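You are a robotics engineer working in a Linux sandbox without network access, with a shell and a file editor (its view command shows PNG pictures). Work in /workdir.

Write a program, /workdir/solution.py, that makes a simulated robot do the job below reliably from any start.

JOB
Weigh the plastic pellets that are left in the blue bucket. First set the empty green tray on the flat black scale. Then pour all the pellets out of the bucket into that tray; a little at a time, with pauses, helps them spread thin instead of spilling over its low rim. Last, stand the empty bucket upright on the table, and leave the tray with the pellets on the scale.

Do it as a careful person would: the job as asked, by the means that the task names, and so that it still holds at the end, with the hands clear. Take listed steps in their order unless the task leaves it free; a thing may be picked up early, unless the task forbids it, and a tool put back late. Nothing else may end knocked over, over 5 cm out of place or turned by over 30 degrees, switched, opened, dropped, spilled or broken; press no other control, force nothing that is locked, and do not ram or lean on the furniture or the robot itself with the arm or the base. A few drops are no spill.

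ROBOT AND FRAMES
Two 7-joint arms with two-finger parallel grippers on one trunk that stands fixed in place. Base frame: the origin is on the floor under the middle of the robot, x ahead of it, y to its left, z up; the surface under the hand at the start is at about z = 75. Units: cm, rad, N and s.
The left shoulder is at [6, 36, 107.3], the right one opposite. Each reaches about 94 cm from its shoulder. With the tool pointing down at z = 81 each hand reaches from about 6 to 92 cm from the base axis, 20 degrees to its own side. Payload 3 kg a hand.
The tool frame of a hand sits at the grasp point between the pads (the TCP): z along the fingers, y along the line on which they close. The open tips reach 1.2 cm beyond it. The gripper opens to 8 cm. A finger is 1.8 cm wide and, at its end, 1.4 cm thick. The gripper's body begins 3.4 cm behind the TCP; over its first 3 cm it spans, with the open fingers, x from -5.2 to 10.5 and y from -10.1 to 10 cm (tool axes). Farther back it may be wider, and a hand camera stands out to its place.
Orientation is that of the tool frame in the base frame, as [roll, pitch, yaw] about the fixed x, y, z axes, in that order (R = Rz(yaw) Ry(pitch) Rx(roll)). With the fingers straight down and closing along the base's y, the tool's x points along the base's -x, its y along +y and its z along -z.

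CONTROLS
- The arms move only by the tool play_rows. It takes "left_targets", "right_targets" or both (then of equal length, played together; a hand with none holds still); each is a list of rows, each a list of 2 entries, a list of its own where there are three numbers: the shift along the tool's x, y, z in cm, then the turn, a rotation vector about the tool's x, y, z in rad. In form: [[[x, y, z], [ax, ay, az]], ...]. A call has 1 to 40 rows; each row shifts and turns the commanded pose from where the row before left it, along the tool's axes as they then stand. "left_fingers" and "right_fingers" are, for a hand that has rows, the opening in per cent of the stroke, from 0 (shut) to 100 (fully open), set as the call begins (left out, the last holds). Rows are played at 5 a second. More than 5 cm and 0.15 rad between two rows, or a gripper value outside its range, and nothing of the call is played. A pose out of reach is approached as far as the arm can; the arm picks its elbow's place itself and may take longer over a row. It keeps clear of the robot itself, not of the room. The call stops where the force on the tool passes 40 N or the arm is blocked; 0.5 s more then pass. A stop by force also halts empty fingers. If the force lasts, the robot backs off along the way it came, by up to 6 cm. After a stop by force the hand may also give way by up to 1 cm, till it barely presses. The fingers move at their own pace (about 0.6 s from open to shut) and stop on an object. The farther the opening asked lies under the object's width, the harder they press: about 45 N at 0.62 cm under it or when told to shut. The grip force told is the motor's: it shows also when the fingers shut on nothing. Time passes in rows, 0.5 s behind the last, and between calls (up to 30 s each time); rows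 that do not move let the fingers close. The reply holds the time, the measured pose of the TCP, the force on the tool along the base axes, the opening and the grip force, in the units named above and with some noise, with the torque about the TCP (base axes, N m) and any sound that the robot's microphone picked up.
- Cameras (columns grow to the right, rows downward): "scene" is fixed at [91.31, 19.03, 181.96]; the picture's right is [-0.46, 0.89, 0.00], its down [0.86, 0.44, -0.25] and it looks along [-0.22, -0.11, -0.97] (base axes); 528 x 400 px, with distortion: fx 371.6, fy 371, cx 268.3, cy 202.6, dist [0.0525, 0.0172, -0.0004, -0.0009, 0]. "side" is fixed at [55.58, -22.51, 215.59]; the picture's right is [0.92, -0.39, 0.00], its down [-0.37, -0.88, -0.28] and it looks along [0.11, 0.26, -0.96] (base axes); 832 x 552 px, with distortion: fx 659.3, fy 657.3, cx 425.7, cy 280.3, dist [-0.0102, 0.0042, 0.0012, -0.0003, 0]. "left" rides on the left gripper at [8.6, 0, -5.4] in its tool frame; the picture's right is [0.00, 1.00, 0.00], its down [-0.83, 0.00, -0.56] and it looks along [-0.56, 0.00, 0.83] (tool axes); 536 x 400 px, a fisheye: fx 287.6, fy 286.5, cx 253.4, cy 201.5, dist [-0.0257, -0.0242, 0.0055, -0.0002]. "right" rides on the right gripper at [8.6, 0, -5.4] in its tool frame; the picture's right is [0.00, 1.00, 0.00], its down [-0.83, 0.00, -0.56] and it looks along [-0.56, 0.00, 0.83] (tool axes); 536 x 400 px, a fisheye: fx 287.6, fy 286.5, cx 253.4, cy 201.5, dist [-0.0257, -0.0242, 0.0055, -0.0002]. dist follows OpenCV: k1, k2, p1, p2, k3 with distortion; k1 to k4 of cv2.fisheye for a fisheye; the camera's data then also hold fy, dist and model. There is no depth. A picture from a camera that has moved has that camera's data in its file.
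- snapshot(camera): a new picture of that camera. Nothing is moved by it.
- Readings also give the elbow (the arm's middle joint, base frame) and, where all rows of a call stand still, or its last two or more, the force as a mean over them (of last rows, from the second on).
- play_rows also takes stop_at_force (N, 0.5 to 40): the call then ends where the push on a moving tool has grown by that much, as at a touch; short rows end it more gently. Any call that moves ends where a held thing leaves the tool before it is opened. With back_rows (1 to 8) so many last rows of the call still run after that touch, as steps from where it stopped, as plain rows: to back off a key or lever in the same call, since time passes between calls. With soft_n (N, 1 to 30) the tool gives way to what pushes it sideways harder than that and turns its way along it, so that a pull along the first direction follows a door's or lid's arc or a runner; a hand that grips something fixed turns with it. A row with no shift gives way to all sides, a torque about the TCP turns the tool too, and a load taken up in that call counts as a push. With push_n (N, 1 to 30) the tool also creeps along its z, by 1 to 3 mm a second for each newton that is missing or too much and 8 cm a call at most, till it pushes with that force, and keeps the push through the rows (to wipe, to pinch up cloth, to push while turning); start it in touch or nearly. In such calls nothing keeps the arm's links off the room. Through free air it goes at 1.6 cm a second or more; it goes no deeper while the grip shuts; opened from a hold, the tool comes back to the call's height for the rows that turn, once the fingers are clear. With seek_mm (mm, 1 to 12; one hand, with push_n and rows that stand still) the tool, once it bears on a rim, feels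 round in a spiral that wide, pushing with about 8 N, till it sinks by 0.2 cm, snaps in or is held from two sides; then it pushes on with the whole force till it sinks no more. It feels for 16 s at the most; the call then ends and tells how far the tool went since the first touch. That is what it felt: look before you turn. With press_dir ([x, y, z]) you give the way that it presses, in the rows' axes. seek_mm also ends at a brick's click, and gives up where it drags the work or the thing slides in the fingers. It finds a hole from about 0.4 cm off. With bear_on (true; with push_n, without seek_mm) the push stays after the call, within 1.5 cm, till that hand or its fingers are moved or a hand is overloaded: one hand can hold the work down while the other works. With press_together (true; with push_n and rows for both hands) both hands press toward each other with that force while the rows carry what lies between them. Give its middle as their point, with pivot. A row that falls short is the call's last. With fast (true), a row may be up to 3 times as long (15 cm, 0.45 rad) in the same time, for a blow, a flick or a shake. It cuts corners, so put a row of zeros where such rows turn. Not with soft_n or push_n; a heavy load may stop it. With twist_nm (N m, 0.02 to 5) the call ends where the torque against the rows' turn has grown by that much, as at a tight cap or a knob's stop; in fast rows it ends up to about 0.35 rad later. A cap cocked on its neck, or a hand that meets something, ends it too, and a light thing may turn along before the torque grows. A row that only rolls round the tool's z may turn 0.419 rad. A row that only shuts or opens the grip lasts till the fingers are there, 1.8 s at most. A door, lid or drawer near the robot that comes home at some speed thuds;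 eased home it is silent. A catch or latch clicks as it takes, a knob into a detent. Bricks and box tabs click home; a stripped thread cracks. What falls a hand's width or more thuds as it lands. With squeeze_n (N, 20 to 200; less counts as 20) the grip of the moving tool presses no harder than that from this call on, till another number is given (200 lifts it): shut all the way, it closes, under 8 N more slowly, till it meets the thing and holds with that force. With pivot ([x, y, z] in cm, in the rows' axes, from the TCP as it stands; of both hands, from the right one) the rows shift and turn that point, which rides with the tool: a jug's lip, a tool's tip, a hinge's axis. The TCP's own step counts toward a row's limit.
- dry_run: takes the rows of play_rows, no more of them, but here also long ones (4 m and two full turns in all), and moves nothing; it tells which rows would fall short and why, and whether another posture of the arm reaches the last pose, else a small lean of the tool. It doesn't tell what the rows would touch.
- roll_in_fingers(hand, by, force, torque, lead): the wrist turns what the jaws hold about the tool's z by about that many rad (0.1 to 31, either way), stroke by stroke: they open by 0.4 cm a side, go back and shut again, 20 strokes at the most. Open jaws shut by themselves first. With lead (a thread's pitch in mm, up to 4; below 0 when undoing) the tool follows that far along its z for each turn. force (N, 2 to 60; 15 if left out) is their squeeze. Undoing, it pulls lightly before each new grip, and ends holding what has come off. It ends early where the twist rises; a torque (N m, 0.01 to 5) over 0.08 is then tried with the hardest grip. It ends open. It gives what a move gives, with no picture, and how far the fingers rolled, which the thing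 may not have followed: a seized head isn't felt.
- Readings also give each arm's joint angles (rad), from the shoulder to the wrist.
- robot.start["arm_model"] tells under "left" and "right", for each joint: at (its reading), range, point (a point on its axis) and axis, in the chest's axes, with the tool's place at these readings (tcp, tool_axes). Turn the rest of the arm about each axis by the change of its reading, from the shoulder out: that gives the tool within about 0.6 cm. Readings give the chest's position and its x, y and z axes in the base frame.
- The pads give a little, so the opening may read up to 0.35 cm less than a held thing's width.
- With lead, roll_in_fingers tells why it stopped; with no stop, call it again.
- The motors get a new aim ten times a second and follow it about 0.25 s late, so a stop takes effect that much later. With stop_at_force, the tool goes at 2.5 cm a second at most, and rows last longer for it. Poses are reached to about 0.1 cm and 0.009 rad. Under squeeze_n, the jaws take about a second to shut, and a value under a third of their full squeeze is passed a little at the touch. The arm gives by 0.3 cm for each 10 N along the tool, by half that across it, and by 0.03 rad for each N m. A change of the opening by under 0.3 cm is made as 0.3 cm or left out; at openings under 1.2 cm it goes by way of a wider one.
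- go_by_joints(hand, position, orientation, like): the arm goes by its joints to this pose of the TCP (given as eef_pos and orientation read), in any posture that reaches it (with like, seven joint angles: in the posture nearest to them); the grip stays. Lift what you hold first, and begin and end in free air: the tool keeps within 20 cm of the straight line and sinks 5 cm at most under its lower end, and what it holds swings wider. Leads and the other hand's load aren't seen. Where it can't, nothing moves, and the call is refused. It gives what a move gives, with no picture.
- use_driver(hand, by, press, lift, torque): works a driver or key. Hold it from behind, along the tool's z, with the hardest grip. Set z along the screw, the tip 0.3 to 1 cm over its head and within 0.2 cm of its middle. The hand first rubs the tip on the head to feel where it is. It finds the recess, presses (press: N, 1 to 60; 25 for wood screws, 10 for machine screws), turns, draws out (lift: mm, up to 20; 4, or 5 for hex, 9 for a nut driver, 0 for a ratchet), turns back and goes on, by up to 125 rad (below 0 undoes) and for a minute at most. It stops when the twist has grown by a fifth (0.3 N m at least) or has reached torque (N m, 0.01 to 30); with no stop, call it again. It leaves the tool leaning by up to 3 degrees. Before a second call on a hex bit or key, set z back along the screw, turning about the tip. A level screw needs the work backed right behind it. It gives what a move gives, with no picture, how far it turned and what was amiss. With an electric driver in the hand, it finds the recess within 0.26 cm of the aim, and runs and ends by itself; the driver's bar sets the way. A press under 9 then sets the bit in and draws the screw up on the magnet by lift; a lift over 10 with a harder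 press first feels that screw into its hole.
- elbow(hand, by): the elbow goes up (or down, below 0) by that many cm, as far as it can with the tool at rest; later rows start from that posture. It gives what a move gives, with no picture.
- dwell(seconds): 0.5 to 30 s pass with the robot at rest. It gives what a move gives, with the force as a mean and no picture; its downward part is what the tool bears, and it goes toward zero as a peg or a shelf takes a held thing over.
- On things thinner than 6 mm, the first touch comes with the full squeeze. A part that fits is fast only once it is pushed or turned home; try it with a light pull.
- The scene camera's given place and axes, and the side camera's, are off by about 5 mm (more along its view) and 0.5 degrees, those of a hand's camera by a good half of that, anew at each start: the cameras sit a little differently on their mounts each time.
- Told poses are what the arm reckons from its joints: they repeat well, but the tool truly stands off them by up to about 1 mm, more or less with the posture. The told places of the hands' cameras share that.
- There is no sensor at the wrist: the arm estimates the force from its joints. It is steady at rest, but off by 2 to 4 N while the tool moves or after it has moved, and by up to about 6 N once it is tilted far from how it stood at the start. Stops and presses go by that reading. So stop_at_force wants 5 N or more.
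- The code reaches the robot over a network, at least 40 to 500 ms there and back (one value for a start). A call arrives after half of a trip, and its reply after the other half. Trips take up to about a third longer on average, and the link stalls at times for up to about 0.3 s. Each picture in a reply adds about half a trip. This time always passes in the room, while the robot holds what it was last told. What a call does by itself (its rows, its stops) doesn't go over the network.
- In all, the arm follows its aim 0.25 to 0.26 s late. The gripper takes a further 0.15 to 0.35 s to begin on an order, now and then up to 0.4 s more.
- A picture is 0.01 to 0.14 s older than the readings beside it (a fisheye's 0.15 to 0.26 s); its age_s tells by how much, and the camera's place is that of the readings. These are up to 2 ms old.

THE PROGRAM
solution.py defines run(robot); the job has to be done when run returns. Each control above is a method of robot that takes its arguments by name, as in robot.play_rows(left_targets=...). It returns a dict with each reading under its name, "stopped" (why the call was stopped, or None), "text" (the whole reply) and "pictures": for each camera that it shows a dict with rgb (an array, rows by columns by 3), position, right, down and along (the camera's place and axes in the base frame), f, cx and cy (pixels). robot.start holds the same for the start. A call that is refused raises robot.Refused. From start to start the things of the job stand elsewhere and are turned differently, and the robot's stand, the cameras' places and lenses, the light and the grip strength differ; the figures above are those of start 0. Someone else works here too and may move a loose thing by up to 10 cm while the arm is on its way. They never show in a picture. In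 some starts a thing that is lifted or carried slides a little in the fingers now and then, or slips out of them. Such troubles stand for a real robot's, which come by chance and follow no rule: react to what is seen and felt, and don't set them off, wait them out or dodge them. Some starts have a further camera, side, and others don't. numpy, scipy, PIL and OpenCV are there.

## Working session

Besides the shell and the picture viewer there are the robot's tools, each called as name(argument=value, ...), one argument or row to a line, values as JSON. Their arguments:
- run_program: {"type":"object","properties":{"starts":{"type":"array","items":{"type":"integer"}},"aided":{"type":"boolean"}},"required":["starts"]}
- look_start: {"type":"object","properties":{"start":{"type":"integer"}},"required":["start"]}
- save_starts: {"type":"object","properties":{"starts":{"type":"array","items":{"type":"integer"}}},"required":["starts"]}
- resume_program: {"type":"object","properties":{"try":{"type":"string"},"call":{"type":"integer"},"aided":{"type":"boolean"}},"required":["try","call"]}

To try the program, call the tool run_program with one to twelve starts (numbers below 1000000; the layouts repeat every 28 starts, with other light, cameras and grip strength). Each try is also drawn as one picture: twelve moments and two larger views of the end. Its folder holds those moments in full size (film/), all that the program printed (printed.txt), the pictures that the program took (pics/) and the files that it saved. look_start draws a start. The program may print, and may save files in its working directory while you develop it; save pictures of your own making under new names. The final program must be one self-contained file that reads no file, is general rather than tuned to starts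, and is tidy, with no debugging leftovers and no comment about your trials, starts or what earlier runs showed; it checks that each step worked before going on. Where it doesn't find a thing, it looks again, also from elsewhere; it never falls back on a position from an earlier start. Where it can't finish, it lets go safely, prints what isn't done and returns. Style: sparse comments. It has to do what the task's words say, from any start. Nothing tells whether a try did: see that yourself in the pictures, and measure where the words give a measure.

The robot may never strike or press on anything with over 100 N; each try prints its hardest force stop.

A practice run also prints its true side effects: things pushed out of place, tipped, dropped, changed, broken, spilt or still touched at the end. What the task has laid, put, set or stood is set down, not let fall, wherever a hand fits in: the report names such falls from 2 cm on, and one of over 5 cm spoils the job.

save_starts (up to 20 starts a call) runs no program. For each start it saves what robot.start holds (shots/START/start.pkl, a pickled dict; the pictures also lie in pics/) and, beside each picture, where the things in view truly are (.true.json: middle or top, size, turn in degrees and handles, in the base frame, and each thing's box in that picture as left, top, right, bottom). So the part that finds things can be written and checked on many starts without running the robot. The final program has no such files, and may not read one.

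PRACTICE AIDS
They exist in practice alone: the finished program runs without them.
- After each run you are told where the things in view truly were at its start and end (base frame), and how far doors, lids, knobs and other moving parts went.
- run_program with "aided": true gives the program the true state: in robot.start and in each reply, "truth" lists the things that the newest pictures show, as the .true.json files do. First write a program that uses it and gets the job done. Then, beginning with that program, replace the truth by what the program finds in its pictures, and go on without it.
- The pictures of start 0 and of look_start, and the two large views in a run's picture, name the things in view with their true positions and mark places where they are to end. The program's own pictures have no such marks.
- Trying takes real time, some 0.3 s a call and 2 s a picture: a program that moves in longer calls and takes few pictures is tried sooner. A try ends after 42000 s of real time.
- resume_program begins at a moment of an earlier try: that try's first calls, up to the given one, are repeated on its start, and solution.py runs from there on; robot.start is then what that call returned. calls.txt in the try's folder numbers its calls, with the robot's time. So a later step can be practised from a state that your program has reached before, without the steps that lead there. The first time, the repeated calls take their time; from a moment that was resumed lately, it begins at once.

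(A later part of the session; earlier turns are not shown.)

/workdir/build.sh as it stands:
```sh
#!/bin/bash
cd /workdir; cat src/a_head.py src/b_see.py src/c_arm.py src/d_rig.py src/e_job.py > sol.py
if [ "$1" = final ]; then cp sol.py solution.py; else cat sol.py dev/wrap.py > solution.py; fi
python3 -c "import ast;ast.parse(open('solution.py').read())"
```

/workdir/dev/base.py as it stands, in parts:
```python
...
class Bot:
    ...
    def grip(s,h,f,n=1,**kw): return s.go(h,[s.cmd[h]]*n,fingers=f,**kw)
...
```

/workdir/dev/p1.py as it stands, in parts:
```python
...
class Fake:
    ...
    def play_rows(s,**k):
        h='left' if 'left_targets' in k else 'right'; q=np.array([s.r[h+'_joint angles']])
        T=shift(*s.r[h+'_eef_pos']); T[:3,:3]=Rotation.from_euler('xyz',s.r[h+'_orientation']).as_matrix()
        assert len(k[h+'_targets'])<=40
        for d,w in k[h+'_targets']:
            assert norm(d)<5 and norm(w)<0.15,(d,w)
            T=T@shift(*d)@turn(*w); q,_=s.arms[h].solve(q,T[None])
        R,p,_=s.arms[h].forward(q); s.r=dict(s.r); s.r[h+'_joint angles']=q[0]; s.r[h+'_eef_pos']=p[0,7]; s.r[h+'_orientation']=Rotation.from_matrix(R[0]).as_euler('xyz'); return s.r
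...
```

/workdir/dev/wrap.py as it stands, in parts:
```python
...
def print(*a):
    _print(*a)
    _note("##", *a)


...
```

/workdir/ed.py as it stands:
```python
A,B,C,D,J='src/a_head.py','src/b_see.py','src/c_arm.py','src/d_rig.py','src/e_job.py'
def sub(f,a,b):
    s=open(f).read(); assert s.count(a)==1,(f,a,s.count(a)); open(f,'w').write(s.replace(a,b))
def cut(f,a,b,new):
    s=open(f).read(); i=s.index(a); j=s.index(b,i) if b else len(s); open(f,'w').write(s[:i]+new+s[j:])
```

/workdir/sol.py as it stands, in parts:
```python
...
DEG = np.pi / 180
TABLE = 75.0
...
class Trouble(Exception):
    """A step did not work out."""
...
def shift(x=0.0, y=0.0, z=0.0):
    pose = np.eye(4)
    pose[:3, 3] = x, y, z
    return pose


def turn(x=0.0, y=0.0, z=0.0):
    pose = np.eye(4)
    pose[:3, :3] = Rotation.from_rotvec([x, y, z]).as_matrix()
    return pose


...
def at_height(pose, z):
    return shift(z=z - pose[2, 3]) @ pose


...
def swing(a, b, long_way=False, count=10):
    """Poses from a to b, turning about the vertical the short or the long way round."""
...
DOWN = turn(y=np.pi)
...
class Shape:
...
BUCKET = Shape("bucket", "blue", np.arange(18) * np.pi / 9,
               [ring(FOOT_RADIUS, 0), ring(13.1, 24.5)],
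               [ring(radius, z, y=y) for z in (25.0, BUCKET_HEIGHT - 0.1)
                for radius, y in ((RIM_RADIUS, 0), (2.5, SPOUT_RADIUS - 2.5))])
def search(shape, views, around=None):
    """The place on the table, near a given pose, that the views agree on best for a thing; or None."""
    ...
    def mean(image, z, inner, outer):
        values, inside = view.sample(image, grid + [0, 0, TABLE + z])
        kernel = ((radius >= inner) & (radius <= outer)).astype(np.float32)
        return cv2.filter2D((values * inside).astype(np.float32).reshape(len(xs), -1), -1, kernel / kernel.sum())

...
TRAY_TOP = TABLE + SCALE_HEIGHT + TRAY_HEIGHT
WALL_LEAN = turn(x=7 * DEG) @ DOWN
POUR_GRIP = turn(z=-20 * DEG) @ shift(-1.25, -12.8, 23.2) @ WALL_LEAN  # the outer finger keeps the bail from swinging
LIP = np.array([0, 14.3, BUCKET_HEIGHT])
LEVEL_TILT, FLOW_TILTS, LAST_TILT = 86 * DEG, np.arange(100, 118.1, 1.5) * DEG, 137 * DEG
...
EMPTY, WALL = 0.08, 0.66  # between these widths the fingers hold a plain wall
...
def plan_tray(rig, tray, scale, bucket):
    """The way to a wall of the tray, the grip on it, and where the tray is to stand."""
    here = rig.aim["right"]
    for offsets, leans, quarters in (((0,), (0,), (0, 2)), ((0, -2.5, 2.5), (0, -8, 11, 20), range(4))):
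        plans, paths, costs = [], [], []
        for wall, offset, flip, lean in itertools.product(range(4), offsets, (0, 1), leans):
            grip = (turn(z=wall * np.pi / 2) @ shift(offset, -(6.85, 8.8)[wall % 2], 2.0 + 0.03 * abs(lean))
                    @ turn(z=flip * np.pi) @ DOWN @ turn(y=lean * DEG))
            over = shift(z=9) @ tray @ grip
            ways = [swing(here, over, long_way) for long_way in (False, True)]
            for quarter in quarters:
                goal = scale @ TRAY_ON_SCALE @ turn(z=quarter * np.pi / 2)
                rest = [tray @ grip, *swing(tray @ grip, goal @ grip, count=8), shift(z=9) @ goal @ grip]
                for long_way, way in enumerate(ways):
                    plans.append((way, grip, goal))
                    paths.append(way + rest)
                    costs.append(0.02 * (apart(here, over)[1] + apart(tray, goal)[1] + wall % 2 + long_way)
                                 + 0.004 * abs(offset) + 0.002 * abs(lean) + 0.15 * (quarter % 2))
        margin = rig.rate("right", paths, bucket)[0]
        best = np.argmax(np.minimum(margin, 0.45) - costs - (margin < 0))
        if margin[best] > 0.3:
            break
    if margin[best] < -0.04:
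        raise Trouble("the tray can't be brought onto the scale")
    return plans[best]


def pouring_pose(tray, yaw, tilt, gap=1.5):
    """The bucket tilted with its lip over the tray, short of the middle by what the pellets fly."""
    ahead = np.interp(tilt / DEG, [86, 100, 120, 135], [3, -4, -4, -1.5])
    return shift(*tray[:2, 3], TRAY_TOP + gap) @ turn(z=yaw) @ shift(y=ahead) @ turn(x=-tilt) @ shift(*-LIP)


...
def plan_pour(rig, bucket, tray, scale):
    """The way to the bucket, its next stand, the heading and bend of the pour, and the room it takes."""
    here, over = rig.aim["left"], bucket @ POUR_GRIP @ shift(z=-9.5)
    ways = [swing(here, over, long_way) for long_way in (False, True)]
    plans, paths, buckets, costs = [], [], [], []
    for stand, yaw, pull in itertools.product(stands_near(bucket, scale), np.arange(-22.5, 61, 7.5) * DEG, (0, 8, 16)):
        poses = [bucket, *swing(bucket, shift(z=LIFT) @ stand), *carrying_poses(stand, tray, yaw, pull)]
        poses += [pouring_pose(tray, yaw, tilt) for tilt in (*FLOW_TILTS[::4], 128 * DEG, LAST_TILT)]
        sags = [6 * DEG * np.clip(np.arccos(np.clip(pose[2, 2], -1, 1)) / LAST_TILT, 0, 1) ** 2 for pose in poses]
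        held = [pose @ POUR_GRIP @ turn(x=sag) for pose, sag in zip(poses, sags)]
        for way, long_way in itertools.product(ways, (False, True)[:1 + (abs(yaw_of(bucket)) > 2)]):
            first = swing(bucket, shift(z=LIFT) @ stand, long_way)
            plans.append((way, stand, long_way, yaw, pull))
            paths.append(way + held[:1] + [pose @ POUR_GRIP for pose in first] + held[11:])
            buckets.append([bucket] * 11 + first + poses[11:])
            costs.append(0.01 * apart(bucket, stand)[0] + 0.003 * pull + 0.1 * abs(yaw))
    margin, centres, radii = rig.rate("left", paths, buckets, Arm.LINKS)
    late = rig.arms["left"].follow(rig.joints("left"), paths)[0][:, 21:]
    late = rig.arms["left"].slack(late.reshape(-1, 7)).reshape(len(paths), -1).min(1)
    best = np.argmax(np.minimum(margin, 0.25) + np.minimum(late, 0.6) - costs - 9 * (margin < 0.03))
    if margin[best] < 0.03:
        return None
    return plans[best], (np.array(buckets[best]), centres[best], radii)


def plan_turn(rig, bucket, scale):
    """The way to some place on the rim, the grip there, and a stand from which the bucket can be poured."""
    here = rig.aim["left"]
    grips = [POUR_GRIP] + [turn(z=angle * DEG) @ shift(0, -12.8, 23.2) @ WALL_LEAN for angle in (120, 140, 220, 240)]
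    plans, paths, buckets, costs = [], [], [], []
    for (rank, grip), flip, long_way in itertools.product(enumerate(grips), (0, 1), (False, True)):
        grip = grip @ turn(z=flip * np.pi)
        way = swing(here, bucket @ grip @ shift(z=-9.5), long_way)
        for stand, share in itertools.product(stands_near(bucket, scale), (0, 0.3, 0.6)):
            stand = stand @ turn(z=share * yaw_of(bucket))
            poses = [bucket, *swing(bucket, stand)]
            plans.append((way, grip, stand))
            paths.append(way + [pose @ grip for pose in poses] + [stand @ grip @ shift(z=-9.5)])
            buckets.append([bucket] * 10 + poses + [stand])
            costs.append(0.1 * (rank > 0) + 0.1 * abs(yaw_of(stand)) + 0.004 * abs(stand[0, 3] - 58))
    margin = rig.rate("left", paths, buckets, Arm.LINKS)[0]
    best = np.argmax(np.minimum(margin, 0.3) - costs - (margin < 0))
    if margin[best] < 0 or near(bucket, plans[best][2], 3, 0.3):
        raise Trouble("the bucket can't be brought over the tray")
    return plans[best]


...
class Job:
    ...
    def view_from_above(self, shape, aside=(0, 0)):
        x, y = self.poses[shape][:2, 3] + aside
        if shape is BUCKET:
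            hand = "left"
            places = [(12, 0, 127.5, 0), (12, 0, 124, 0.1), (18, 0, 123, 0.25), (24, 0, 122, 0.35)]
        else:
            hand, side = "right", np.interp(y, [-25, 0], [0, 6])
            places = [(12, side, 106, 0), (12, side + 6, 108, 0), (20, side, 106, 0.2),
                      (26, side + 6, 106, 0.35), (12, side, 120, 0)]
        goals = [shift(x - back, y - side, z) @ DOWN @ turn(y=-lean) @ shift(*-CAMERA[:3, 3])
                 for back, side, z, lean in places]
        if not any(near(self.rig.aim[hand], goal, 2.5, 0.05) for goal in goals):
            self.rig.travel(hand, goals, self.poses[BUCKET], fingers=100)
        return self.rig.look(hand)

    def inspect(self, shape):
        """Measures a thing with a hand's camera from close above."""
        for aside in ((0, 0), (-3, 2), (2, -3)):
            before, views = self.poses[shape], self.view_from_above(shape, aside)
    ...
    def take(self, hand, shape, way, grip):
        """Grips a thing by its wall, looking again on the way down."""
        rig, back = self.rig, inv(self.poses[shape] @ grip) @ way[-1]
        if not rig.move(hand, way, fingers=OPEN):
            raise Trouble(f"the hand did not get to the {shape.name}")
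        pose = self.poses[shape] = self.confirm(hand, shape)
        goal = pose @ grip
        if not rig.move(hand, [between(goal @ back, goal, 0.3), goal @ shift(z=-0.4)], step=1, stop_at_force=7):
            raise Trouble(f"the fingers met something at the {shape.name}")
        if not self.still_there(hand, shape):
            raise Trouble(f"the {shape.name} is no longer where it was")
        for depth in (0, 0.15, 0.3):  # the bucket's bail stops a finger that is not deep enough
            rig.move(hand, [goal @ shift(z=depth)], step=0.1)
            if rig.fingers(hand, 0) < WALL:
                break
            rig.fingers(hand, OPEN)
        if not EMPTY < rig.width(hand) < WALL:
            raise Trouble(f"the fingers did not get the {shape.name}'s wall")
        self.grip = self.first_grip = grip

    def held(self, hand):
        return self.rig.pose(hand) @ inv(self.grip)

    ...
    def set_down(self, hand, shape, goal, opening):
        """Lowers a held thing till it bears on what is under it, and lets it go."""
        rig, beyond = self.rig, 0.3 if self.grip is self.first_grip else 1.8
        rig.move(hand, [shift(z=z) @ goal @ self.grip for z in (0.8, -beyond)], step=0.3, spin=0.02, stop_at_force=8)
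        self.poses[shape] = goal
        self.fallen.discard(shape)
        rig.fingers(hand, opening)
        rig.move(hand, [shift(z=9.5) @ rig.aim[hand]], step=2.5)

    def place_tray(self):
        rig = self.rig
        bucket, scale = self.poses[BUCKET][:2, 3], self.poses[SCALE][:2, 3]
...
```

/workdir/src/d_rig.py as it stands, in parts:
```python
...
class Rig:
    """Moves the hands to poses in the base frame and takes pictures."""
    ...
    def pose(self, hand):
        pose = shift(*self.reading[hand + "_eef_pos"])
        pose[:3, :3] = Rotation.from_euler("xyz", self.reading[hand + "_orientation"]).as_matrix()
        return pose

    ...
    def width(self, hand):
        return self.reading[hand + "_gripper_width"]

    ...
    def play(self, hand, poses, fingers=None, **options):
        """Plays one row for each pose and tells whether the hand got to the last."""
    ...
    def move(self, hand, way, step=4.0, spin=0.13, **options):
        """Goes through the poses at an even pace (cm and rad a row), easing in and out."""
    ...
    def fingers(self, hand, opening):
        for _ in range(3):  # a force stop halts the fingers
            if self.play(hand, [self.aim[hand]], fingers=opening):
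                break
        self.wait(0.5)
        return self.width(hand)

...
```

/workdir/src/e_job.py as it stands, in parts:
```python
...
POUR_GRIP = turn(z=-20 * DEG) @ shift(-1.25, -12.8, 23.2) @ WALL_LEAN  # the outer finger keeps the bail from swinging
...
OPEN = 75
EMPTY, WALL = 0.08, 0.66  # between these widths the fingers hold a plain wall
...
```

resume_program(
  try="044_start1030",
  call=108,
)

```text
start 1030: the program ran to its end; ended at 163 s after 1 calls; force stops 1, the hardest at 40 N; side effects: none; picture: runs/045_start1030/film.png
truly, at the start (base frame, cm): finished parts tray middle [53.0, -23.0, 77.0], turned 0.0 degrees; pellet scale middle [72.8, 10.3, 75.9], turned 88.0 degrees; bucket middle [39.1, 24.6, 88.2], turned -84.0 degrees; aisle row first table top top [124.0, 7.0, 75.0], turned 0.0 degrees; bucket handle middle [25.9, 23.3, 98.8], turned to 93.0 degrees (shut 93.0, open -93.0)
truly, at the end (base frame, cm): finished parts tray middle [71.0, 10.2, 78.8], turned -2.0 degrees; pellet scale middle [72.8, 10.3, 75.9], turned 88.0 degrees; bucket middle [48.3, 30.9, 88.2], turned 0.0 degrees; aisle row first table top top [124.0, 7.0, 75.0], turned 0.0 degrees; bucket handle middle [48.4, 17.7, 98.8], turned to 93.0 degrees (shut 93.0, open -93.0); pellet scale tare button middle [81.6, 15.5, 76.9], slid to -0.0 (shut 0.0, open 0.2)
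truly, parts that move: bucket handle turns from 93 (shut) to -93 (open) degrees: 93 at the start, 93 to 93 on the way, 93 at the end; pellet scale tare button slides from 0 (shut) to 2 (open) mm: -0 at the start, -0 to -0 on the way, -0 at the end
162.4 stopped in row 1 (left hand): the force on the tool passed its limit at 40 N (the readings are from after the stop); the commanded pose is now the measured one 4.28 3.0 [0.7, -0.6, 0.0]
```

```bash
cd /workdir && cat > solution.py <<'E'
def run(robot):
    z = [[[0, 0, 0], [0, 0, 0]]]
    def go(**k):
        r = robot.play_rows(left_targets=z, **k)
        print(k, r["time"], r["stopped"], r["left_gripper_width"], r["left_grip_force"], r["left_wrist_force"])
    go(left_fingers=0, squeeze_n=20)
    go(left_fingers=0, squeeze_n=200)
    go()
    go(left_fingers=90)
E
```

```text
(no output)
```

resume_program(
  try="044_start1030",
  call=108,
)

```text
start 1030: the program ran to its end; ended at 167 s after 4 calls; force stops 1, the hardest at 40 N; side effects: none; picture: runs/046_start1030/film.png
truly, at the start (base frame, cm): finished parts tray middle [53.0, -23.0, 77.0], turned 0.0 degrees; pellet scale middle [72.8, 10.3, 75.9], turned 88.0 degrees; bucket middle [39.1, 24.6, 88.2], turned -84.0 degrees; aisle row first table top top [124.0, 7.0, 75.0], turned 0.0 degrees; bucket handle middle [25.9, 23.3, 98.8], turned to 93.0 degrees (shut 93.0, open -93.0)
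truly, at the end (base frame, cm): finished parts tray middle [71.0, 10.2, 78.8], turned -2.0 degrees; pellet scale middle [72.8, 10.3, 75.9], turned 88.0 degrees; bucket middle [48.3, 30.7, 88.2], turned 0.0 degrees; aisle row first table top top [124.0, 7.0, 75.0], turned 0.0 degrees; bucket handle middle [48.3, 17.4, 98.8], turned to 93.0 degrees (shut 93.0, open -93.0); pellet scale tare button middle [81.6, 15.5, 76.9], slid to -0.0 (shut 0.0, open 0.2)
truly, parts that move: bucket handle turns from 93 (shut) to -93 (open) degrees: 93 at the start, 88.4 to 93 on the way, 93 at the end; pellet scale tare button slides from 0 (shut) to 2 (open) mm: -0 at the start, -0 to -0 on the way, -0 at the end
{'left_fingers': 0, 'squeeze_n': 20} 162.4 stopped in row 1 (left hand): the force on the tool passed its limit at 40 N (the readings are from after the stop); the commanded pose is now the measured one 6.98 0.0 [0.8, -0.9, 0.4]
{'left_fingers': 0, 'squeeze_n': 200} 164.5 None 0.4 24.1 [0.2, -0.3, -1.7]
{} 165.4 None 0.4 24.1 [0.2, -0.3, -1.6]
{'left_fingers': 90} 167.2 None 7.15 0.0 [0.8, -0.2, -0.4]
```

```bash
cd /workdir && cat > dev/t_stat.py <<'E'


def run(robot):
    rng = np.random.default_rng(1)
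    start = dict(robot.start, pictures={})
    class R:
        def __getattr__(s, n): return start if n == "start" else getattr(robot, n)
    rig = Rig(R())
    out = {}
    for k in range(135):
        if k % 3 == 0:
            t = {t["name"]: t for t in robot.snapshot(camera="scene")["truth"]}["bucket"]
        depth, side = (-0.2, -0.1, 0.0)[k % 3], (-0.5, 0, 0.5)[k // 3 % 3]
        if k % 3 == 0:
            b = shift(*t["centre"][:2], TABLE) @ turn(z=t["yaw"] * DEG)
        g = POUR_GRIP @ shift(rng.normal(0, .3), side + rng.normal(0, .1), depth)
        rig.move("left", [b @ g], step=0.5)
        r = robot.play_rows(left_targets=[[[0, 0, 0], [0, 0, 0]]], left_fingers=0)
        s = ""
        if r["stopped"]:
            s += f"C{r['left_gripper_width']}"
            r = robot.play_rows(left_targets=[[[0, 0, 0], [0, 0, 0]]], left_fingers=0)
        s += "." if r["left_gripper_width"] < WALL else "b"
        r = robot.play_rows(left_targets=[[[0, 0, 0], [0, 0, 0]]], left_fingers=OPEN)
        if r["stopped"]:
            s += f"O{r['left_gripper_width']}"
            rig.fingers("left", OPEN)
        rig.reading = r
        rig.aim["left"] = rig.pose("left")
        b = shift(*((b @ g)[:2, 3] - (b @ POUR_GRIP)[:2, 3]) @ np.outer(*[(b @ g)[:2, 1]] * 2)) @ b
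        out[depth, side] = out.get((depth, side), "") + s
    for k in sorted(out):
        print(k, out[k])
E
./build.sh final; cat dev/t_stat.py >> solution.py
```

```text
(no output)
```

resume_program(
  try="044_start1030",
  call=108,
  aided=true,
)

```text
start 1030: the program ran to its end; ended at 871 s after 454 calls; force stops 5, the hardest at 88 N; side effects: none; picture: runs/047_start1030/film.png
truly, at the start (base frame, cm): finished parts tray middle [53.0, -23.0, 77.0], turned 0.0 degrees; pellet scale middle [72.8, 10.3, 75.9], turned 88.0 degrees; bucket middle [39.1, 24.6, 88.2], turned -84.0 degrees; aisle row first table top top [124.0, 7.0, 75.0], turned 0.0 degrees; bucket handle middle [25.9, 23.3, 98.8], turned to 93.0 degrees (shut 93.0, open -93.0)
truly, at the end (base frame, cm): finished parts tray middle [71.0, 10.2, 78.8], turned -2.0 degrees; pellet scale middle [72.8, 10.3, 75.9], turned 88.0 degrees; bucket middle [36.8, 31.7, 88.2], turned 59.0 degrees; aisle row first table top top [124.0, 7.0, 75.0], turned 0.0 degrees; bucket handle middle [48.2, 24.9, 98.8], turned to 93.0 degrees (shut 93.0, open -93.0); pellet scale tare button middle [81.6, 15.5, 76.9], slid to -0.0 (shut 0.0, open 0.2)
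truly, parts that move: bucket handle turns from 93 (shut) to -93 (open) degrees: 93 at the start, 87.5 to 93 on the way, 93 at the end; pellet scale tare button slides from 0 (shut) to 2 (open) mm: -0 at the start, -0 to -0 on the way, -0 at the end
(-0.2, -0.5) b...b..bbb....b
(-0.2, 0) ...............
(-0.2, 0.5) .....b..bb....b
(-0.1, -0.5) ...............
(-0.1, 0) ...............
(-0.1, 0.5) ........bb.....
(0.0, -0.5) ..............b
(0.0, 0) ....C0.61....C0.86.......
(0.0, 0.5) ......C1.21.C0.47........
```

```bash
cd /workdir && python3 - <<'E'
import glob,re,ast
for f in sorted(glob.glob('runs/02[0-3]*/log.txt')+glob.glob('runs/037*/log.txt')+glob.glob('runs/044*/log.txt')):
    L=[l for l in open(f) if 'left_targets' in l]
    o=[]
    for a,b in zip(L,L[1:]):
        g=lambda l:[ast.literal_eval(x) for x in re.findall(r'\[[^\]]*\]',l)]
        if "'left_fingers': 90" in b: o.append(f"R {g(a)[0][2]-75:.2f}>{g(b)[0][2]-75:.2f} F{g(a)[1][2]}")
        if "'left_fingers': 0" in b: o.append(f"G {g(a)[0][2]-75:.2f} F{g(a)[1][2]} w{b.split('] ')[3].split()[0]}")
    if o: print(f[5:-8],' | '.join(o))
E
```

```text
023_start503 G 23.29 F0.9 w0.4 | R 23.26>23.32 F-2.1
023_start513 G 23.28 F0.4 w0.38 | R 23.18>23.21 F-2.2
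023_start526 G 23.17 F-0.8 w0.39 | R 23.41>23.44 F-3.6 | G 23.26 F-0.2 w0.39 | R 24.03>24.03 F-2.6
023_start528 G 23.21 F0.2 w0.39 | R 23.23>23.25 F-2.9
023_start535 G 23.25 F-1.8 w0.49 | R 23.26>23.25 F-3.8
023_start545 G 23.21 F0.6 w0.4 | R 23.22>23.23 F-1.1 | G 23.23 F1.2 w0.4 | R 23.27>23.25 F-2.1
023_start555 G 23.19 F0.2 w0.38 | R 23.23>23.26 F-2.3
023_start66 G 23.24 F1.6 w0.39 | R 23.86>23.85 F-1.0
037_start1020 G 23.22 F-0.5 w0.39 | R 23.42>23.41 F-0.7
037_start1021 G 23.19 F0.4 w0.46 | R 23.28>23.27 F-1.5 | G 23.21 F0.3 w0.4 | R 23.27>23.26 F0.2
037_start1022 G 23.17 F2.3 w0.42 | R 24.36>24.35 F0.4
037_start1023 G 23.22 F-0.1 w0.41 | R 24.94>24.99 F-1.9 | G 23.20 F0.5 w0.43 | R 23.25>23.29 F-0.9
037_start1024 G 23.22 F-0.1 w0.42 | R 23.48>23.46 F-2.1
037_start1025 G 23.19 F0.5 w0.39 | R 23.33>23.33 F0.6 | G 23.26 F-0.3 w0.51 | R 25.46>25.49 F-2.9 | G 23.20 F0.0 w0.42 | R 23.36>23.40 F-0.1
037_start1026 G 23.18 F-0.7 w0.4 | R 23.12>23.12 F0.6
037_start1027 G 23.20 F0.2 w0.38 | R 23.31>23.35 F-1.3
037_start1028 G 23.20 F-0.2 w0.4 | R 23.19>23.23 F0.0
037_start1029 G 23.21 F2.7 w0.38 | R 23.28>23.28 F0.7 | G 23.16 F2.3 w0.54 | R 23.17>23.17 F2.5
044_start1030 G 23.23 F0.8 w0.4 | R 23.27>23.25 F-2.7 | G 23.28 F2.2 w4.28 | G 23.22 F0.0 w0.4 | R 23.30>23.29 F-3.2
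044_start1031 G 23.21 F-0.1 w0.39 | R 23.24>23.28 F-3.1
044_start1035 G 23.22 F-0.8 w0.4 | R 23.23>23.26 F-4.7
044_start1040 G 23.18 F1.0 w0.38 | R 23.14>23.19 F-2.7
```

```bash
cd /workdir && cat > dev/t_stat.py <<'E'


def run(robot):
    import re
    rng = np.random.default_rng(2)
    start = dict(robot.start, pictures={})
    ev = []
    class R:
        def __getattr__(s, n):
            if n == "start":
                return start
            def call(**k):
                r = getattr(robot, n)(**k)
                if r.get("stopped"):
                    f = re.search(r"at (\d+) N", r["stopped"])
                    ev.append(f"[{ {0: 'C', None: 'M'}.get(k.get('left_fingers'), 'O')}{f and f[1]} w{r['left_gripper_width']}]")
                return r
            return call
    rig = Rig(R())
    out = {}
    home = None
    for k in range(18):
        t = {t["name"]: t for t in robot.snapshot(camera="left")["truth"]}["bucket"]
        b = shift(*t["centre"][:2], TABLE) @ turn(z=t["yaw"] * DEG)
        home = b if home is None else home
        x = rng.normal(0, .25)
        for depth in (-0.35, -0.25, -0.15, -0.05, 0.05):
            g = POUR_GRIP @ shift(x, rng.normal(0, .3), depth)
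            rig.play("left", [b @ g])
            rig.play("left", [rig.aim["left"]], fingers=0) or rig.play("left", [rig.aim["left"]], fingers=0)
            ok = rig.width("left") < WALL
            ev.append("." if ok else "b")
            if ok and depth > 0:
                rig.move("left", [home @ POUR_GRIP @ shift(x, 0, depth)], step=0.5, spin=0.03)
            rig.play("left", [rig.aim["left"]], fingers=OPEN) or rig.fingers("left", OPEN)
            rig.aim["left"] = rig.pose("left")
            out[depth] = out.get(depth, "") + "".join(ev)
            ev.clear()
    for k in sorted(out):
        print(k, out[k])
E
./build.sh final; cat dev/t_stat.py >> solution.py; for s in 1035 1040; do grep -n "'left_fingers': 0" runs/044_start$s/log.txt | cut -c1-60; done
```

```text
68:68 play_rows {'left_targets': 1, 'left_fingers': 0} 107.0
51:51 play_rows {'left_targets': 1, 'left_fingers': 0} 69.8 
```

resume_program(
  try="044_start1030",
  call=108,
  aided=true,
)

```text
start 1030: the program ran to its end; ended at 569 s after 307 calls; force stops 1, the hardest at 98 N; side effects: bucket is still touched; picture: runs/048_start1030/film.png
truly, at the start (base frame, cm): finished parts tray middle [53.0, -23.0, 77.0], turned 0.0 degrees; pellet scale middle [72.8, 10.3, 75.9], turned 88.0 degrees; bucket middle [39.1, 24.6, 88.2], turned -84.0 degrees; aisle row first table top top [124.0, 7.0, 75.0], turned 0.0 degrees; bucket handle middle [25.9, 23.3, 98.8], turned to 93.0 degrees (shut 93.0, open -93.0)
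truly, at the end (base frame, cm): finished parts tray middle [71.0, 10.2, 78.8], turned -2.0 degrees; pellet scale middle [72.8, 10.3, 75.9], turned 88.0 degrees; bucket middle [48.2, 30.5, 88.2], turned 1.0 degrees; aisle row first table top top [124.0, 7.0, 75.0], turned 0.0 degrees; bucket handle middle [48.3, 17.3, 98.8], turned to 93.0 degrees (shut 93.0, open -93.0); pellet scale tare button middle [81.6, 15.5, 76.9], slid to -0.0 (shut 0.0, open 0.2)
truly, parts that move: bucket handle turns from 93 (shut) to -93 (open) degrees: 93 at the start, 87.9 to 93 on the way, 93 at the end; pellet scale tare button slides from 0 (shut) to 2 (open) mm: -0 at the start, -0 to -0 on the way, -0 at the end
-0.35 bbbbbbbbb.bbbbbbbb
-0.25 bbbbbbbbbbbbbbbbbb
-0.15 bbbbbbbbbbbbbbbbbb
-0.05 ...b...b.b....b..b
0.05 ...............[C98 w0.5]...
```

```bash
cd /workdir && python3 - <<'E'
s=open('dev/t_stat.py').read()
head=s[:s.index('    out = {}')]
open('dev/t_head.py','w').write(head)
open('dev/t_stat2.py','w').write(head+'''    out = {}
    base = rig.aim["left"]
    F = {}
    for k in range(25):
        for depth in (-0.3, 0.0, 0.1, 0.2):
            rig.play("left", [base @ shift(0, rng.normal(0, .3), depth)])
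            F.setdefault(depth, []).append([rig.reading["left_wrist_force"][2], rig.reading["left_eef_pos"][2] - 75])
            rig.play("left", [rig.aim["left"]], fingers=0) or rig.play("left", [rig.aim["left"]], fingers=0)
            ev.append("." if rig.width("left") < WALL else "b")
            rig.play("left", [rig.aim["left"]], fingers=OPEN) or rig.fingers("left", OPEN)
            if depth < 0:
                rig.aim["left"] = rig.pose("left")
            out[depth] = out.get(depth, "") + "".join(ev)
            ev.clear()
    for k in sorted(out):
        print(k, out[k], np.round(np.mean(F[k], 0), 2))
''')
E
./build.sh final; cat dev/t_stat2.py >> solution.py
```

```text
(no output)
```

resume_program(
  try="044_start1030",
  call=81,
  aided=true,
)

```text
start 1030: the program ran to its end; ended at 580 s after 304 calls; force stops 5, the hardest at 40 N; side effects: none; picture: runs/049_start1030/film.png
truly, at the start (base frame, cm): finished parts tray middle [53.0, -23.0, 77.0], turned 0.0 degrees; pellet scale middle [72.8, 10.3, 75.9], turned 88.0 degrees; bucket middle [39.1, 24.6, 88.2], turned -84.0 degrees; aisle row first table top top [124.0, 7.0, 75.0], turned 0.0 degrees; bucket handle middle [25.9, 23.3, 98.8], turned to 93.0 degrees (shut 93.0, open -93.0)
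truly, at the end (base frame, cm): finished parts tray middle [71.0, 10.2, 78.8], turned -2.0 degrees; pellet scale middle [72.8, 10.3, 75.9], turned 88.0 degrees; bucket middle [38.5, 23.9, 88.2], turned -65.0 degrees; aisle row first table top top [124.0, 7.0, 75.0], turned 0.0 degrees; bucket handle middle [26.5, 18.2, 98.8], turned to 93.0 degrees (shut 93.0, open -93.0); pellet scale tare button middle [81.6, 15.5, 76.9], slid to -0.0 (shut 0.0, open 0.2)
truly, parts that move: bucket handle turns from 93 (shut) to -93 (open) degrees: 93 at the start, 93 to 93 on the way, 93 at the end; pellet scale tare button slides from 0 (shut) to 2 (open) mm: -0 at the start, -0 to -0 on the way, -0 at the end
-0.3 ......................... [2.000e-02 2.354e+01]
0.0 ......................... [ 0.54 23.27]
0.1 ..[C40 w0.41].........[C40 w0.41]....[M40 w5.98].......... [ 3.74 23.24]
0.2 [C40 w0.41]....[C40 w0.4]..................... [ 4.55 23.24]
```

```bash
cd /workdir && python3 - <<'E'
head=open('dev/t_head.py').read()
open('dev/t_stat3.py','w').write(head+'''    out = {}
    home = None
    def fing(o):
        rig.play("left", [rig.aim["left"]], fingers=o) or rig.play("left", [rig.aim["left"]], fingers=o)
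        return rig.width("left")
    rig.move("left", [shift(z=0.4) @ rig.aim["left"]])
    for k in range(4):
      for side in (-0.5, 0, 0.5):
        for z in (23.5, 23.65, 23.8, 23.95):
            t = {t["name"]: t for t in robot.snapshot(camera="left")["truth"]}["bucket"]
            b = shift(*t["centre"][:2], TABLE) @ turn(z=t["yaw"] * DEG)
            home = b if home is None else home
            g = at_height(POUR_GRIP @ shift(rng.normal(0, .25), side, 0), z)
            rig.move("left", [b @ g @ turn(x=-20 * DEG)], step=0.5, spin=0.1)
            fz = rig.reading["left_wrist_force"][2]
            w1 = fing(20)
            rig.move("left", [b @ g], spin=0.1)
            w = fing(0)
            ev.append("." if w < WALL else f"b({w1},{w})")
            if w < WALL:
                rig.move("left", [home @ at_height(POUR_GRIP, z)], step=0.5, spin=0.03)
            fing(OPEN)
            rig.aim["left"] = rig.pose("left")
            out[z, side] = out.get((z, side), "") + "".join(ev) + f"{fz:.0f} "
            ev.clear()
    for k in sorted(out):
        print(k, out[k])
''')
E
./build.sh final; cat dev/t_stat3.py >> solution.py; grep -h "confirm: bucket" runs/02[0-3]*/notes.txt runs/037*/notes.txt runs/044*/notes.txt | sed 's/.*yaw \(-*[0-9]*\) .*ERR \(\[[^]]*\]\).*/\1\2/' | tr -s ' ' | tr '\n' ' '
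```

```text
1[0. 0.3 0. ] 4[-0.1 0.1 0. ] -84[0.3 0. 0. ] -2[0. 0.3 0. ] 1[-0. 0.1 0. ] -86[-0. 0.1 0. ] 174[-0.1 0.3 0. ] 0[0.1 0.2 0. ] 8[-0.2 0.1 0. ] 1[0.4 0.2 0. ] 1[0.1 0.3 0. ] 174[0. 0.2 0. ] 0[0.2 0.1 0. ] 1[ 0.1 -0.1 0. ] 1[0.2 0. 0. ] -2[0.2 0. 0. ] 0[0.2 0.2 0. ] -170[ 0.3 -0.7 0. ] -2[0. 0.4 0. ] 3[0. 0.3 0. ] 1[0.1 0.3 0. ] 0[0.5 0.3 0. ] 0[0. 0.3 0. ] -172[ 0.8 -0.4 0. ] 0[-0.5 0.4 0. ] -85[ 0.2 -0.4 0. ] 0[0.5 0.3 0. ] 8[0.1 0.1 0. ] 1[-0.4 0.3 0. ] 1[0.1 0.1 0. ] 
```

resume_program(
  try="044_start1030",
  call=108,
  aided=true,
)

```text
start 1030: the program ran to its end; ended at 680 s after 338 calls; force stops 0; side effects: none; picture: runs/050_start1030/film.png
truly, at the start (base frame, cm): finished parts tray middle [53.0, -23.0, 77.0], turned 0.0 degrees; pellet scale middle [72.8, 10.3, 75.9], turned 88.0 degrees; bucket middle [39.1, 24.6, 88.2], turned -84.0 degrees; aisle row first table top top [124.0, 7.0, 75.0], turned 0.0 degrees; bucket handle middle [25.9, 23.3, 98.8], turned to 93.0 degrees (shut 93.0, open -93.0)
truly, at the end (base frame, cm): finished parts tray middle [71.0, 10.2, 78.8], turned -2.0 degrees; pellet scale middle [72.8, 10.3, 75.9], turned 88.0 degrees; bucket middle [47.7, 30.6, 88.2], turned 3.0 degrees; aisle row first table top top [124.0, 7.0, 75.0], turned 0.0 degrees; bucket handle middle [48.5, 17.3, 98.8], turned to 93.0 degrees (shut 93.0, open -93.0)
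truly, parts that move: bucket handle turns from 93 (shut) to -93 (open) degrees: 93 at the start, 84.8 to 93 on the way, 93 at the end; pellet scale tare button slides from 0 (shut) to 2 (open) mm: -0 at the start, -0 to -0 on the way, -0 at the end
(23.5, -0.5) .0 .1 .0 .1 
(23.5, 0) .0 .0 .0 .1 
(23.5, 0.5) .1 .1 .1 .0 
(23.65, -0.5) .-0 .-0 .0 .-0 
(23.65, 0) .1 .1 .1 .0 
(23.65, 0.5) .0 .0 .0 .1 
(23.8, -0.5) .0 .1 .0 .-0 
(23.8, 0) .0 .2 .-0 .-1 
(23.8, 0.5) .-0 .1 .1 .1 
(23.95, -0.5) [ONone w1.64].1 [ONone w1.62].0 b(2.12,1.93)-1 .1 
(23.95, 0) .0 .1 .0 .2 
(23.95, 0.5) .0 .1 .0 .-0
```

```bash
cd /workdir && for s in 1029 1025 1021; do grep -A4 -B7 "'left_fingers': 0" runs/037_start$s/log.txt | grep -v snapshot | tail -11 | sed 's/play_rows//; s/left_//g; s/\[[^]]*\]$//' | cut -c1-130; grep "take: bucket" runs/037_start$s/notes.txt | sed 's/.* w / w /'; done; cat pl.sh
```

```text
81  {'targets': 7} 107.3 [51.21, 18.9, 101.24] [0.1, -0.6, -4.0] [-0.58, 0.09, -0.05] 0.42 33.5 
82 dwell {'seconds': 0.5} 108.5
--
109  {'targets': 7} 152.5 [50.92, 18.93, 98.2] [-1.0, -2.8, 3.7] [0.18, -0.1, 0.09] 5.95 0.1 
110  {'targets': 1, 'fingers': 29} 153.7 [50.9, 18.91, 98.17] [1.2, -0.9, 3.5] [-0.09, 0.18, 0.16] 2.34 0.2 
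111  {'targets': 1, 'fingers': 22} 154.9 [50.88, 18.87, 98.17] [-1.0, -2.7, 4.9] [0.26, -0.01, 0.14] 1.76 0.2 
112  {'targets': 1, 'fingers': 15} 156.2 [50.9, 18.93, 98.16] [2.3, -4.3, 2.3] [0.19, 0.33, 0.04] 1.25 2.9 
113  {'targets': 1, 'fingers': 0} 157.8 [50.89, 18.96, 98.18] [1.9, -0.4, 4.3] [0.19, -0.07, -0.05] 0.54 33.9 
114 dwell {'seconds': 0.5} 159.0
115  {'targets': 7} 161.0 [50.87, 18.9, 101.07] [-0.4, -1.5, -4.2] [-0.23, 0.07, -0.12] 0.54 34.2 
116 dwell {'seconds': 0.5} 162.2
 w 0.38 g 34.3 bail [ -9.4 -22.8   2.2]
 w 0.54 g 34.0 bail [-6.3  1.2 -1.4]
109  {'targets': 7} 158.5 [51.89, 29.57, 101.24] [-0.2, -0.1, -5.0] [-0.57, 0.3, -0.16] 0.52 25.0 
110 dwell {'seconds': 0.5} 159.6
--
156  {'targets': 7} 214.9 [51.09, 28.7, 98.3] [0.2, -0.6, 0.2] [0.05, 0.04, 0.03] 6.0 0.1 
157  {'targets': 1, 'fingers': 29} 216.2 [51.09, 28.69, 98.26] [-0.2, -0.8, -0.3] [0.1, 0.15, -0.03] 2.3 0.4 
158  {'targets': 1, 'fingers': 22} 217.3 [51.09, 28.68, 98.22] [0.0, -1.1, -0.5] [0.07, 0.19, -0.04] 1.81 1.0 
159  {'targets': 1, 'fingers': 15} 218.5 [51.09, 28.68, 98.2] [0.3, -1.2, 0.0] [0.05, 0.18, -0.06] 1.23 0.1 
160  {'targets': 1, 'fingers': 0} 220.1 [51.12, 28.73, 98.24] [-0.5, -0.4, -0.5] [0.01, 0.08, -0.03] 0.42 25.1 
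161 dwell {'seconds': 0.5} 221.2
162  {'targets': 7} 223.3 [51.11, 28.69, 101.27] [-0.8, -0.5, -4.8] [-0.37, 0.35, -0.11] 0.47 25.3 
163 dwell {'seconds': 0.5} 224.5
 w 0.39 g 24.9 bail [ -9.1 -23.    2.2]
 w 0.51 g 25.4 bail [-6.3  1.1 -1.4]
 w 0.42 g 24.2 bail [-6.   0.7 -1.5]
65  {'targets': 7} 110.0 [64.35, 36.66, 101.21] [-2.5, -0.4, -5.3] [0.43, -0.52, 0.07] 0.39 40.4 
66 dwell {'seconds': 0.5} 111.5
--
93  {'targets': 7} 168.2 [52.11, 15.1, 98.25] [-0.8, -1.3, 4.1] [0.08, -0.08, 0.08] 6.0 0.0 
94  {'targets': 1, 'fingers': 29} 170.0 [52.16, 15.15, 98.22] [0.2, -0.9, 1.2] [0.09, 0.02, 0.04] 2.29 0.1 
95  {'targets': 1, 'fingers': 22} 171.3 [52.15, 15.15, 98.21] [0.1, -0.6, 0.6] [0.07, -0.01, 0.03] 1.8 0.0 
96  {'targets': 1, 'fingers': 15} 172.9 [52.16, 15.13, 98.21] [0.4, -1.5, 0.3] [0.08, 0.03, 0.04] 1.22 0.4 
97  {'targets': 1, 'fingers': 0} 178.9 [52.13, 15.19, 98.25] [-0.2, 0.4, 1.2] [0.11, -0.09, 0.18] 0.4 13.9 
98 dwell {'seconds': 0.5} 180.3
99  {'targets': 7} 182.7 [52.08, 15.18, 101.19] [-1.0, -0.2, -5.6] [-0.38, 0.16, -0.03] 0.39 39.9 
100 dwell {'seconds': 0.5} 184.0
 w 0.46 g 4.8 bail [ 5.6 -0.7 -1.5]
 w 0.4 g 14.2 bail [-5.8  0.6 -1.6]
(python3 dev/p1.py 0 > /tmp/o1 & python3 dev/p1.py 1 > /tmp/o2; wait; sort -n /tmp/o1 /tmp/o2 | sed -E 's/^([0-9]+) [^|]*\|[^]]*\] -?[0-9]+ -?[0-9]+/\1:/; s/ watch ([0-9]+) [^F]*/ w\1 /' | tr -s ' ' | tr '\n' ';')
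```

```bash
cd /workdir && python3 - <<'E'
from ed import *
sub(J,'''WALL_LEAN = turn(x=7 * DEG) @ DOWN
POUR_GRIP = turn(z=-20 * DEG) @ shift(-1.25, -12.8, 23.2) @ WALL_LEAN  # the outer finger keeps the bail from swinging
''','''WALL_GRIP = shift(0, -12.85, 23.6) @ turn(x=7 * DEG) @ DOWN
POUR_GRIP = turn(z=-20 * DEG) @ shift(x=-1.25) @ WALL_GRIP  # the outer finger keeps the bail from swinging
''')
sub(J,'turn(z=angle * DEG) @ shift(0, -12.8, 23.2) @ WALL_LEAN','turn(z=angle * DEG) @ WALL_GRIP')
sub(J,'''def pouring_pose(''','''def under_bail(grip):
    """The grip leant outward on the bail's side: the finger gets under the bail, the palm stays off the rim."""
    outward = np.sign(grip[:2, 1] @ grip[:2, 3])
    return grip @ turn(x=outward * 20 * DEG) if grip[1, 3] < 0 else grip


def pouring_pose(''')
sub(J,'''            paths.append(way + held[:1] + [pose @ POUR_GRIP for pose in first] + held[11:])
            buckets.append([bucket] * 11 + first + poses[11:])
''','''            paths.append(way + entry + [pose @ POUR_GRIP for pose in first] + held[11:])
            buckets.append([bucket] * 12 + first + poses[11:])
''')
sub(J,'''    ways = [swing(here, over, long_way) for long_way in (False, True)]
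    plans, paths, buckets, costs = [], [], [], []
''','''    ways = [swing(here, over, long_way) for long_way in (False, True)]
    entry = [bucket @ under_bail(POUR_GRIP), bucket @ POUR_GRIP]
    plans, paths, buckets, costs = [], [], [], []
''')
sub(J,'[0][:, 21:]','[0][:, 22:]')
sub(J,'''            paths.append(way + [pose @ grip for pose in poses] + [stand @ grip @ shift(z=-9.5)])
            buckets.append([bucket] * 10 + poses + [stand])
''','''            held = [pose @ grip for pose in poses]
            paths.append([*way, bucket @ under_bail(grip), *held, shift(z=9.5) @ held[-1]])
            buckets.append([bucket] * 11 + poses + [stand])
''')
sub(J,'''        for depth in (0, 0.15, 0.3):  # the bucket's bail stops a finger that is not deep enough
            rig.move(hand, [goal @ shift(z=depth)], step=0.1)
            if rig.fingers(hand, 0) < WALL:
                break
            rig.fingers(hand, OPEN)
        if not EMPTY < rig.width(hand) < WALL:
            raise Trouble(f"the fingers did not get the {shape.name}'s wall")
        self.grip = self.first_grip = grip
''','''        if shape is BUCKET:
            self.pass_bail(pose @ under_bail(grip))
        rig.move(hand, [goal], step=0.2, spin=0.08)
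        if not EMPTY < rig.fingers(hand, 0) < WALL:
            raise Trouble(f"the fingers did not get the {shape.name}'s wall")
        self.grip = self.first_grip = grip

    def pass_bail(self, entry):
        """Closes the fingers most of the way; the bail stops them if they are not deep enough."""
        for depth in (0, 0.3):
            self.rig.move("left", [entry @ shift(z=depth)], step=0.1, spin=0.06)
            if self.rig.fingers("left", 20) < 1.8:
                return
            self.rig.fingers("left", OPEN)
        raise Trouble("the bail is in the fingers' way")
''')
sub(J,'''        self.fallen.discard(shape)
        rig.fingers(hand, opening)
''','''        self.fallen.discard(shape)
        lowest = (goal @ self.first_grip)[2, 3] - 0.15  # keeps the palm off the rim as the fingers open
        if rig.aim[hand][2, 3] < lowest:
            rig.play(hand, [at_height(rig.aim[hand], lowest)])
        rig.fingers(hand, opening)
''')
E
./build.sh && awk 'length>120' sol.py; grep -n "WALL_LEAN\|23\.2" sol.py dev/p1.py; bash pl.sh
```

```text
0: | [0. 0.] 0 0 w64 ;1: TURN [11.1 6.4 23.6] [63.3 29.9] 0 | [0. 0.] 0 0 w65 ;2: | [0. 0.] 0 0 w57 ;3: | [0. 0.] 0 0 w58 ;4: | [0. 0.] 0 0 w54 ;5: | [0. 0.] 15 0 w69 ;6: | [0. 0.] -7 0 w24 ;7: TURN [ -5.6 -11.6 23.6] [57.9 44.4] 0 | [0. 0.] 0 0 w56 ;8: | [0. 0.] 0 0 w51 ;9: | [0. 0.] 0 0 w52 ;10: | [0. 0.] -7 0 w24 ;11: | [0. 0.] 0 0 w52 ;12: | [0. 0.] 7 0 w63 ;13: TURN [ -5.6 -11.6 23.6] [57.6 25.4] 0 | [0. 0.] 0 0 w53 ;14: | [0. 0.] 7 0 w59 ;15: | [0. 0.] -15 0 w8 ;16: | [0. 0.] 0 0 w58 ;17: TURN [ 8.3 9.8 23.6] [56.6 37.1] 0 | [0. 0.] 7 0 w60 ;18: | [0. 0.] -7 0 w21 ;19: | [0. 0.] 0 0 w55 ;20: | [0. 0.] 7 0 w63 ;21: TURN [ 8.3 9.8 23.6] [57.3 30.2] 0 | [0. 0.] 0 0 w27 ;22: TURN [11.1 6.4 23.6] [48.1 29.6] 0 | [0.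 0.] 0 0 w37 ;23: | [0. 0.] -15 0 w4 ;24: | [0. 0.] 15 16 w67 ;25: | [0. 0.] 0 0 w66 ;26: | [0. 0.] 0 0 w65 ;27: | [0. 0.] 0 0 w38 ;
```

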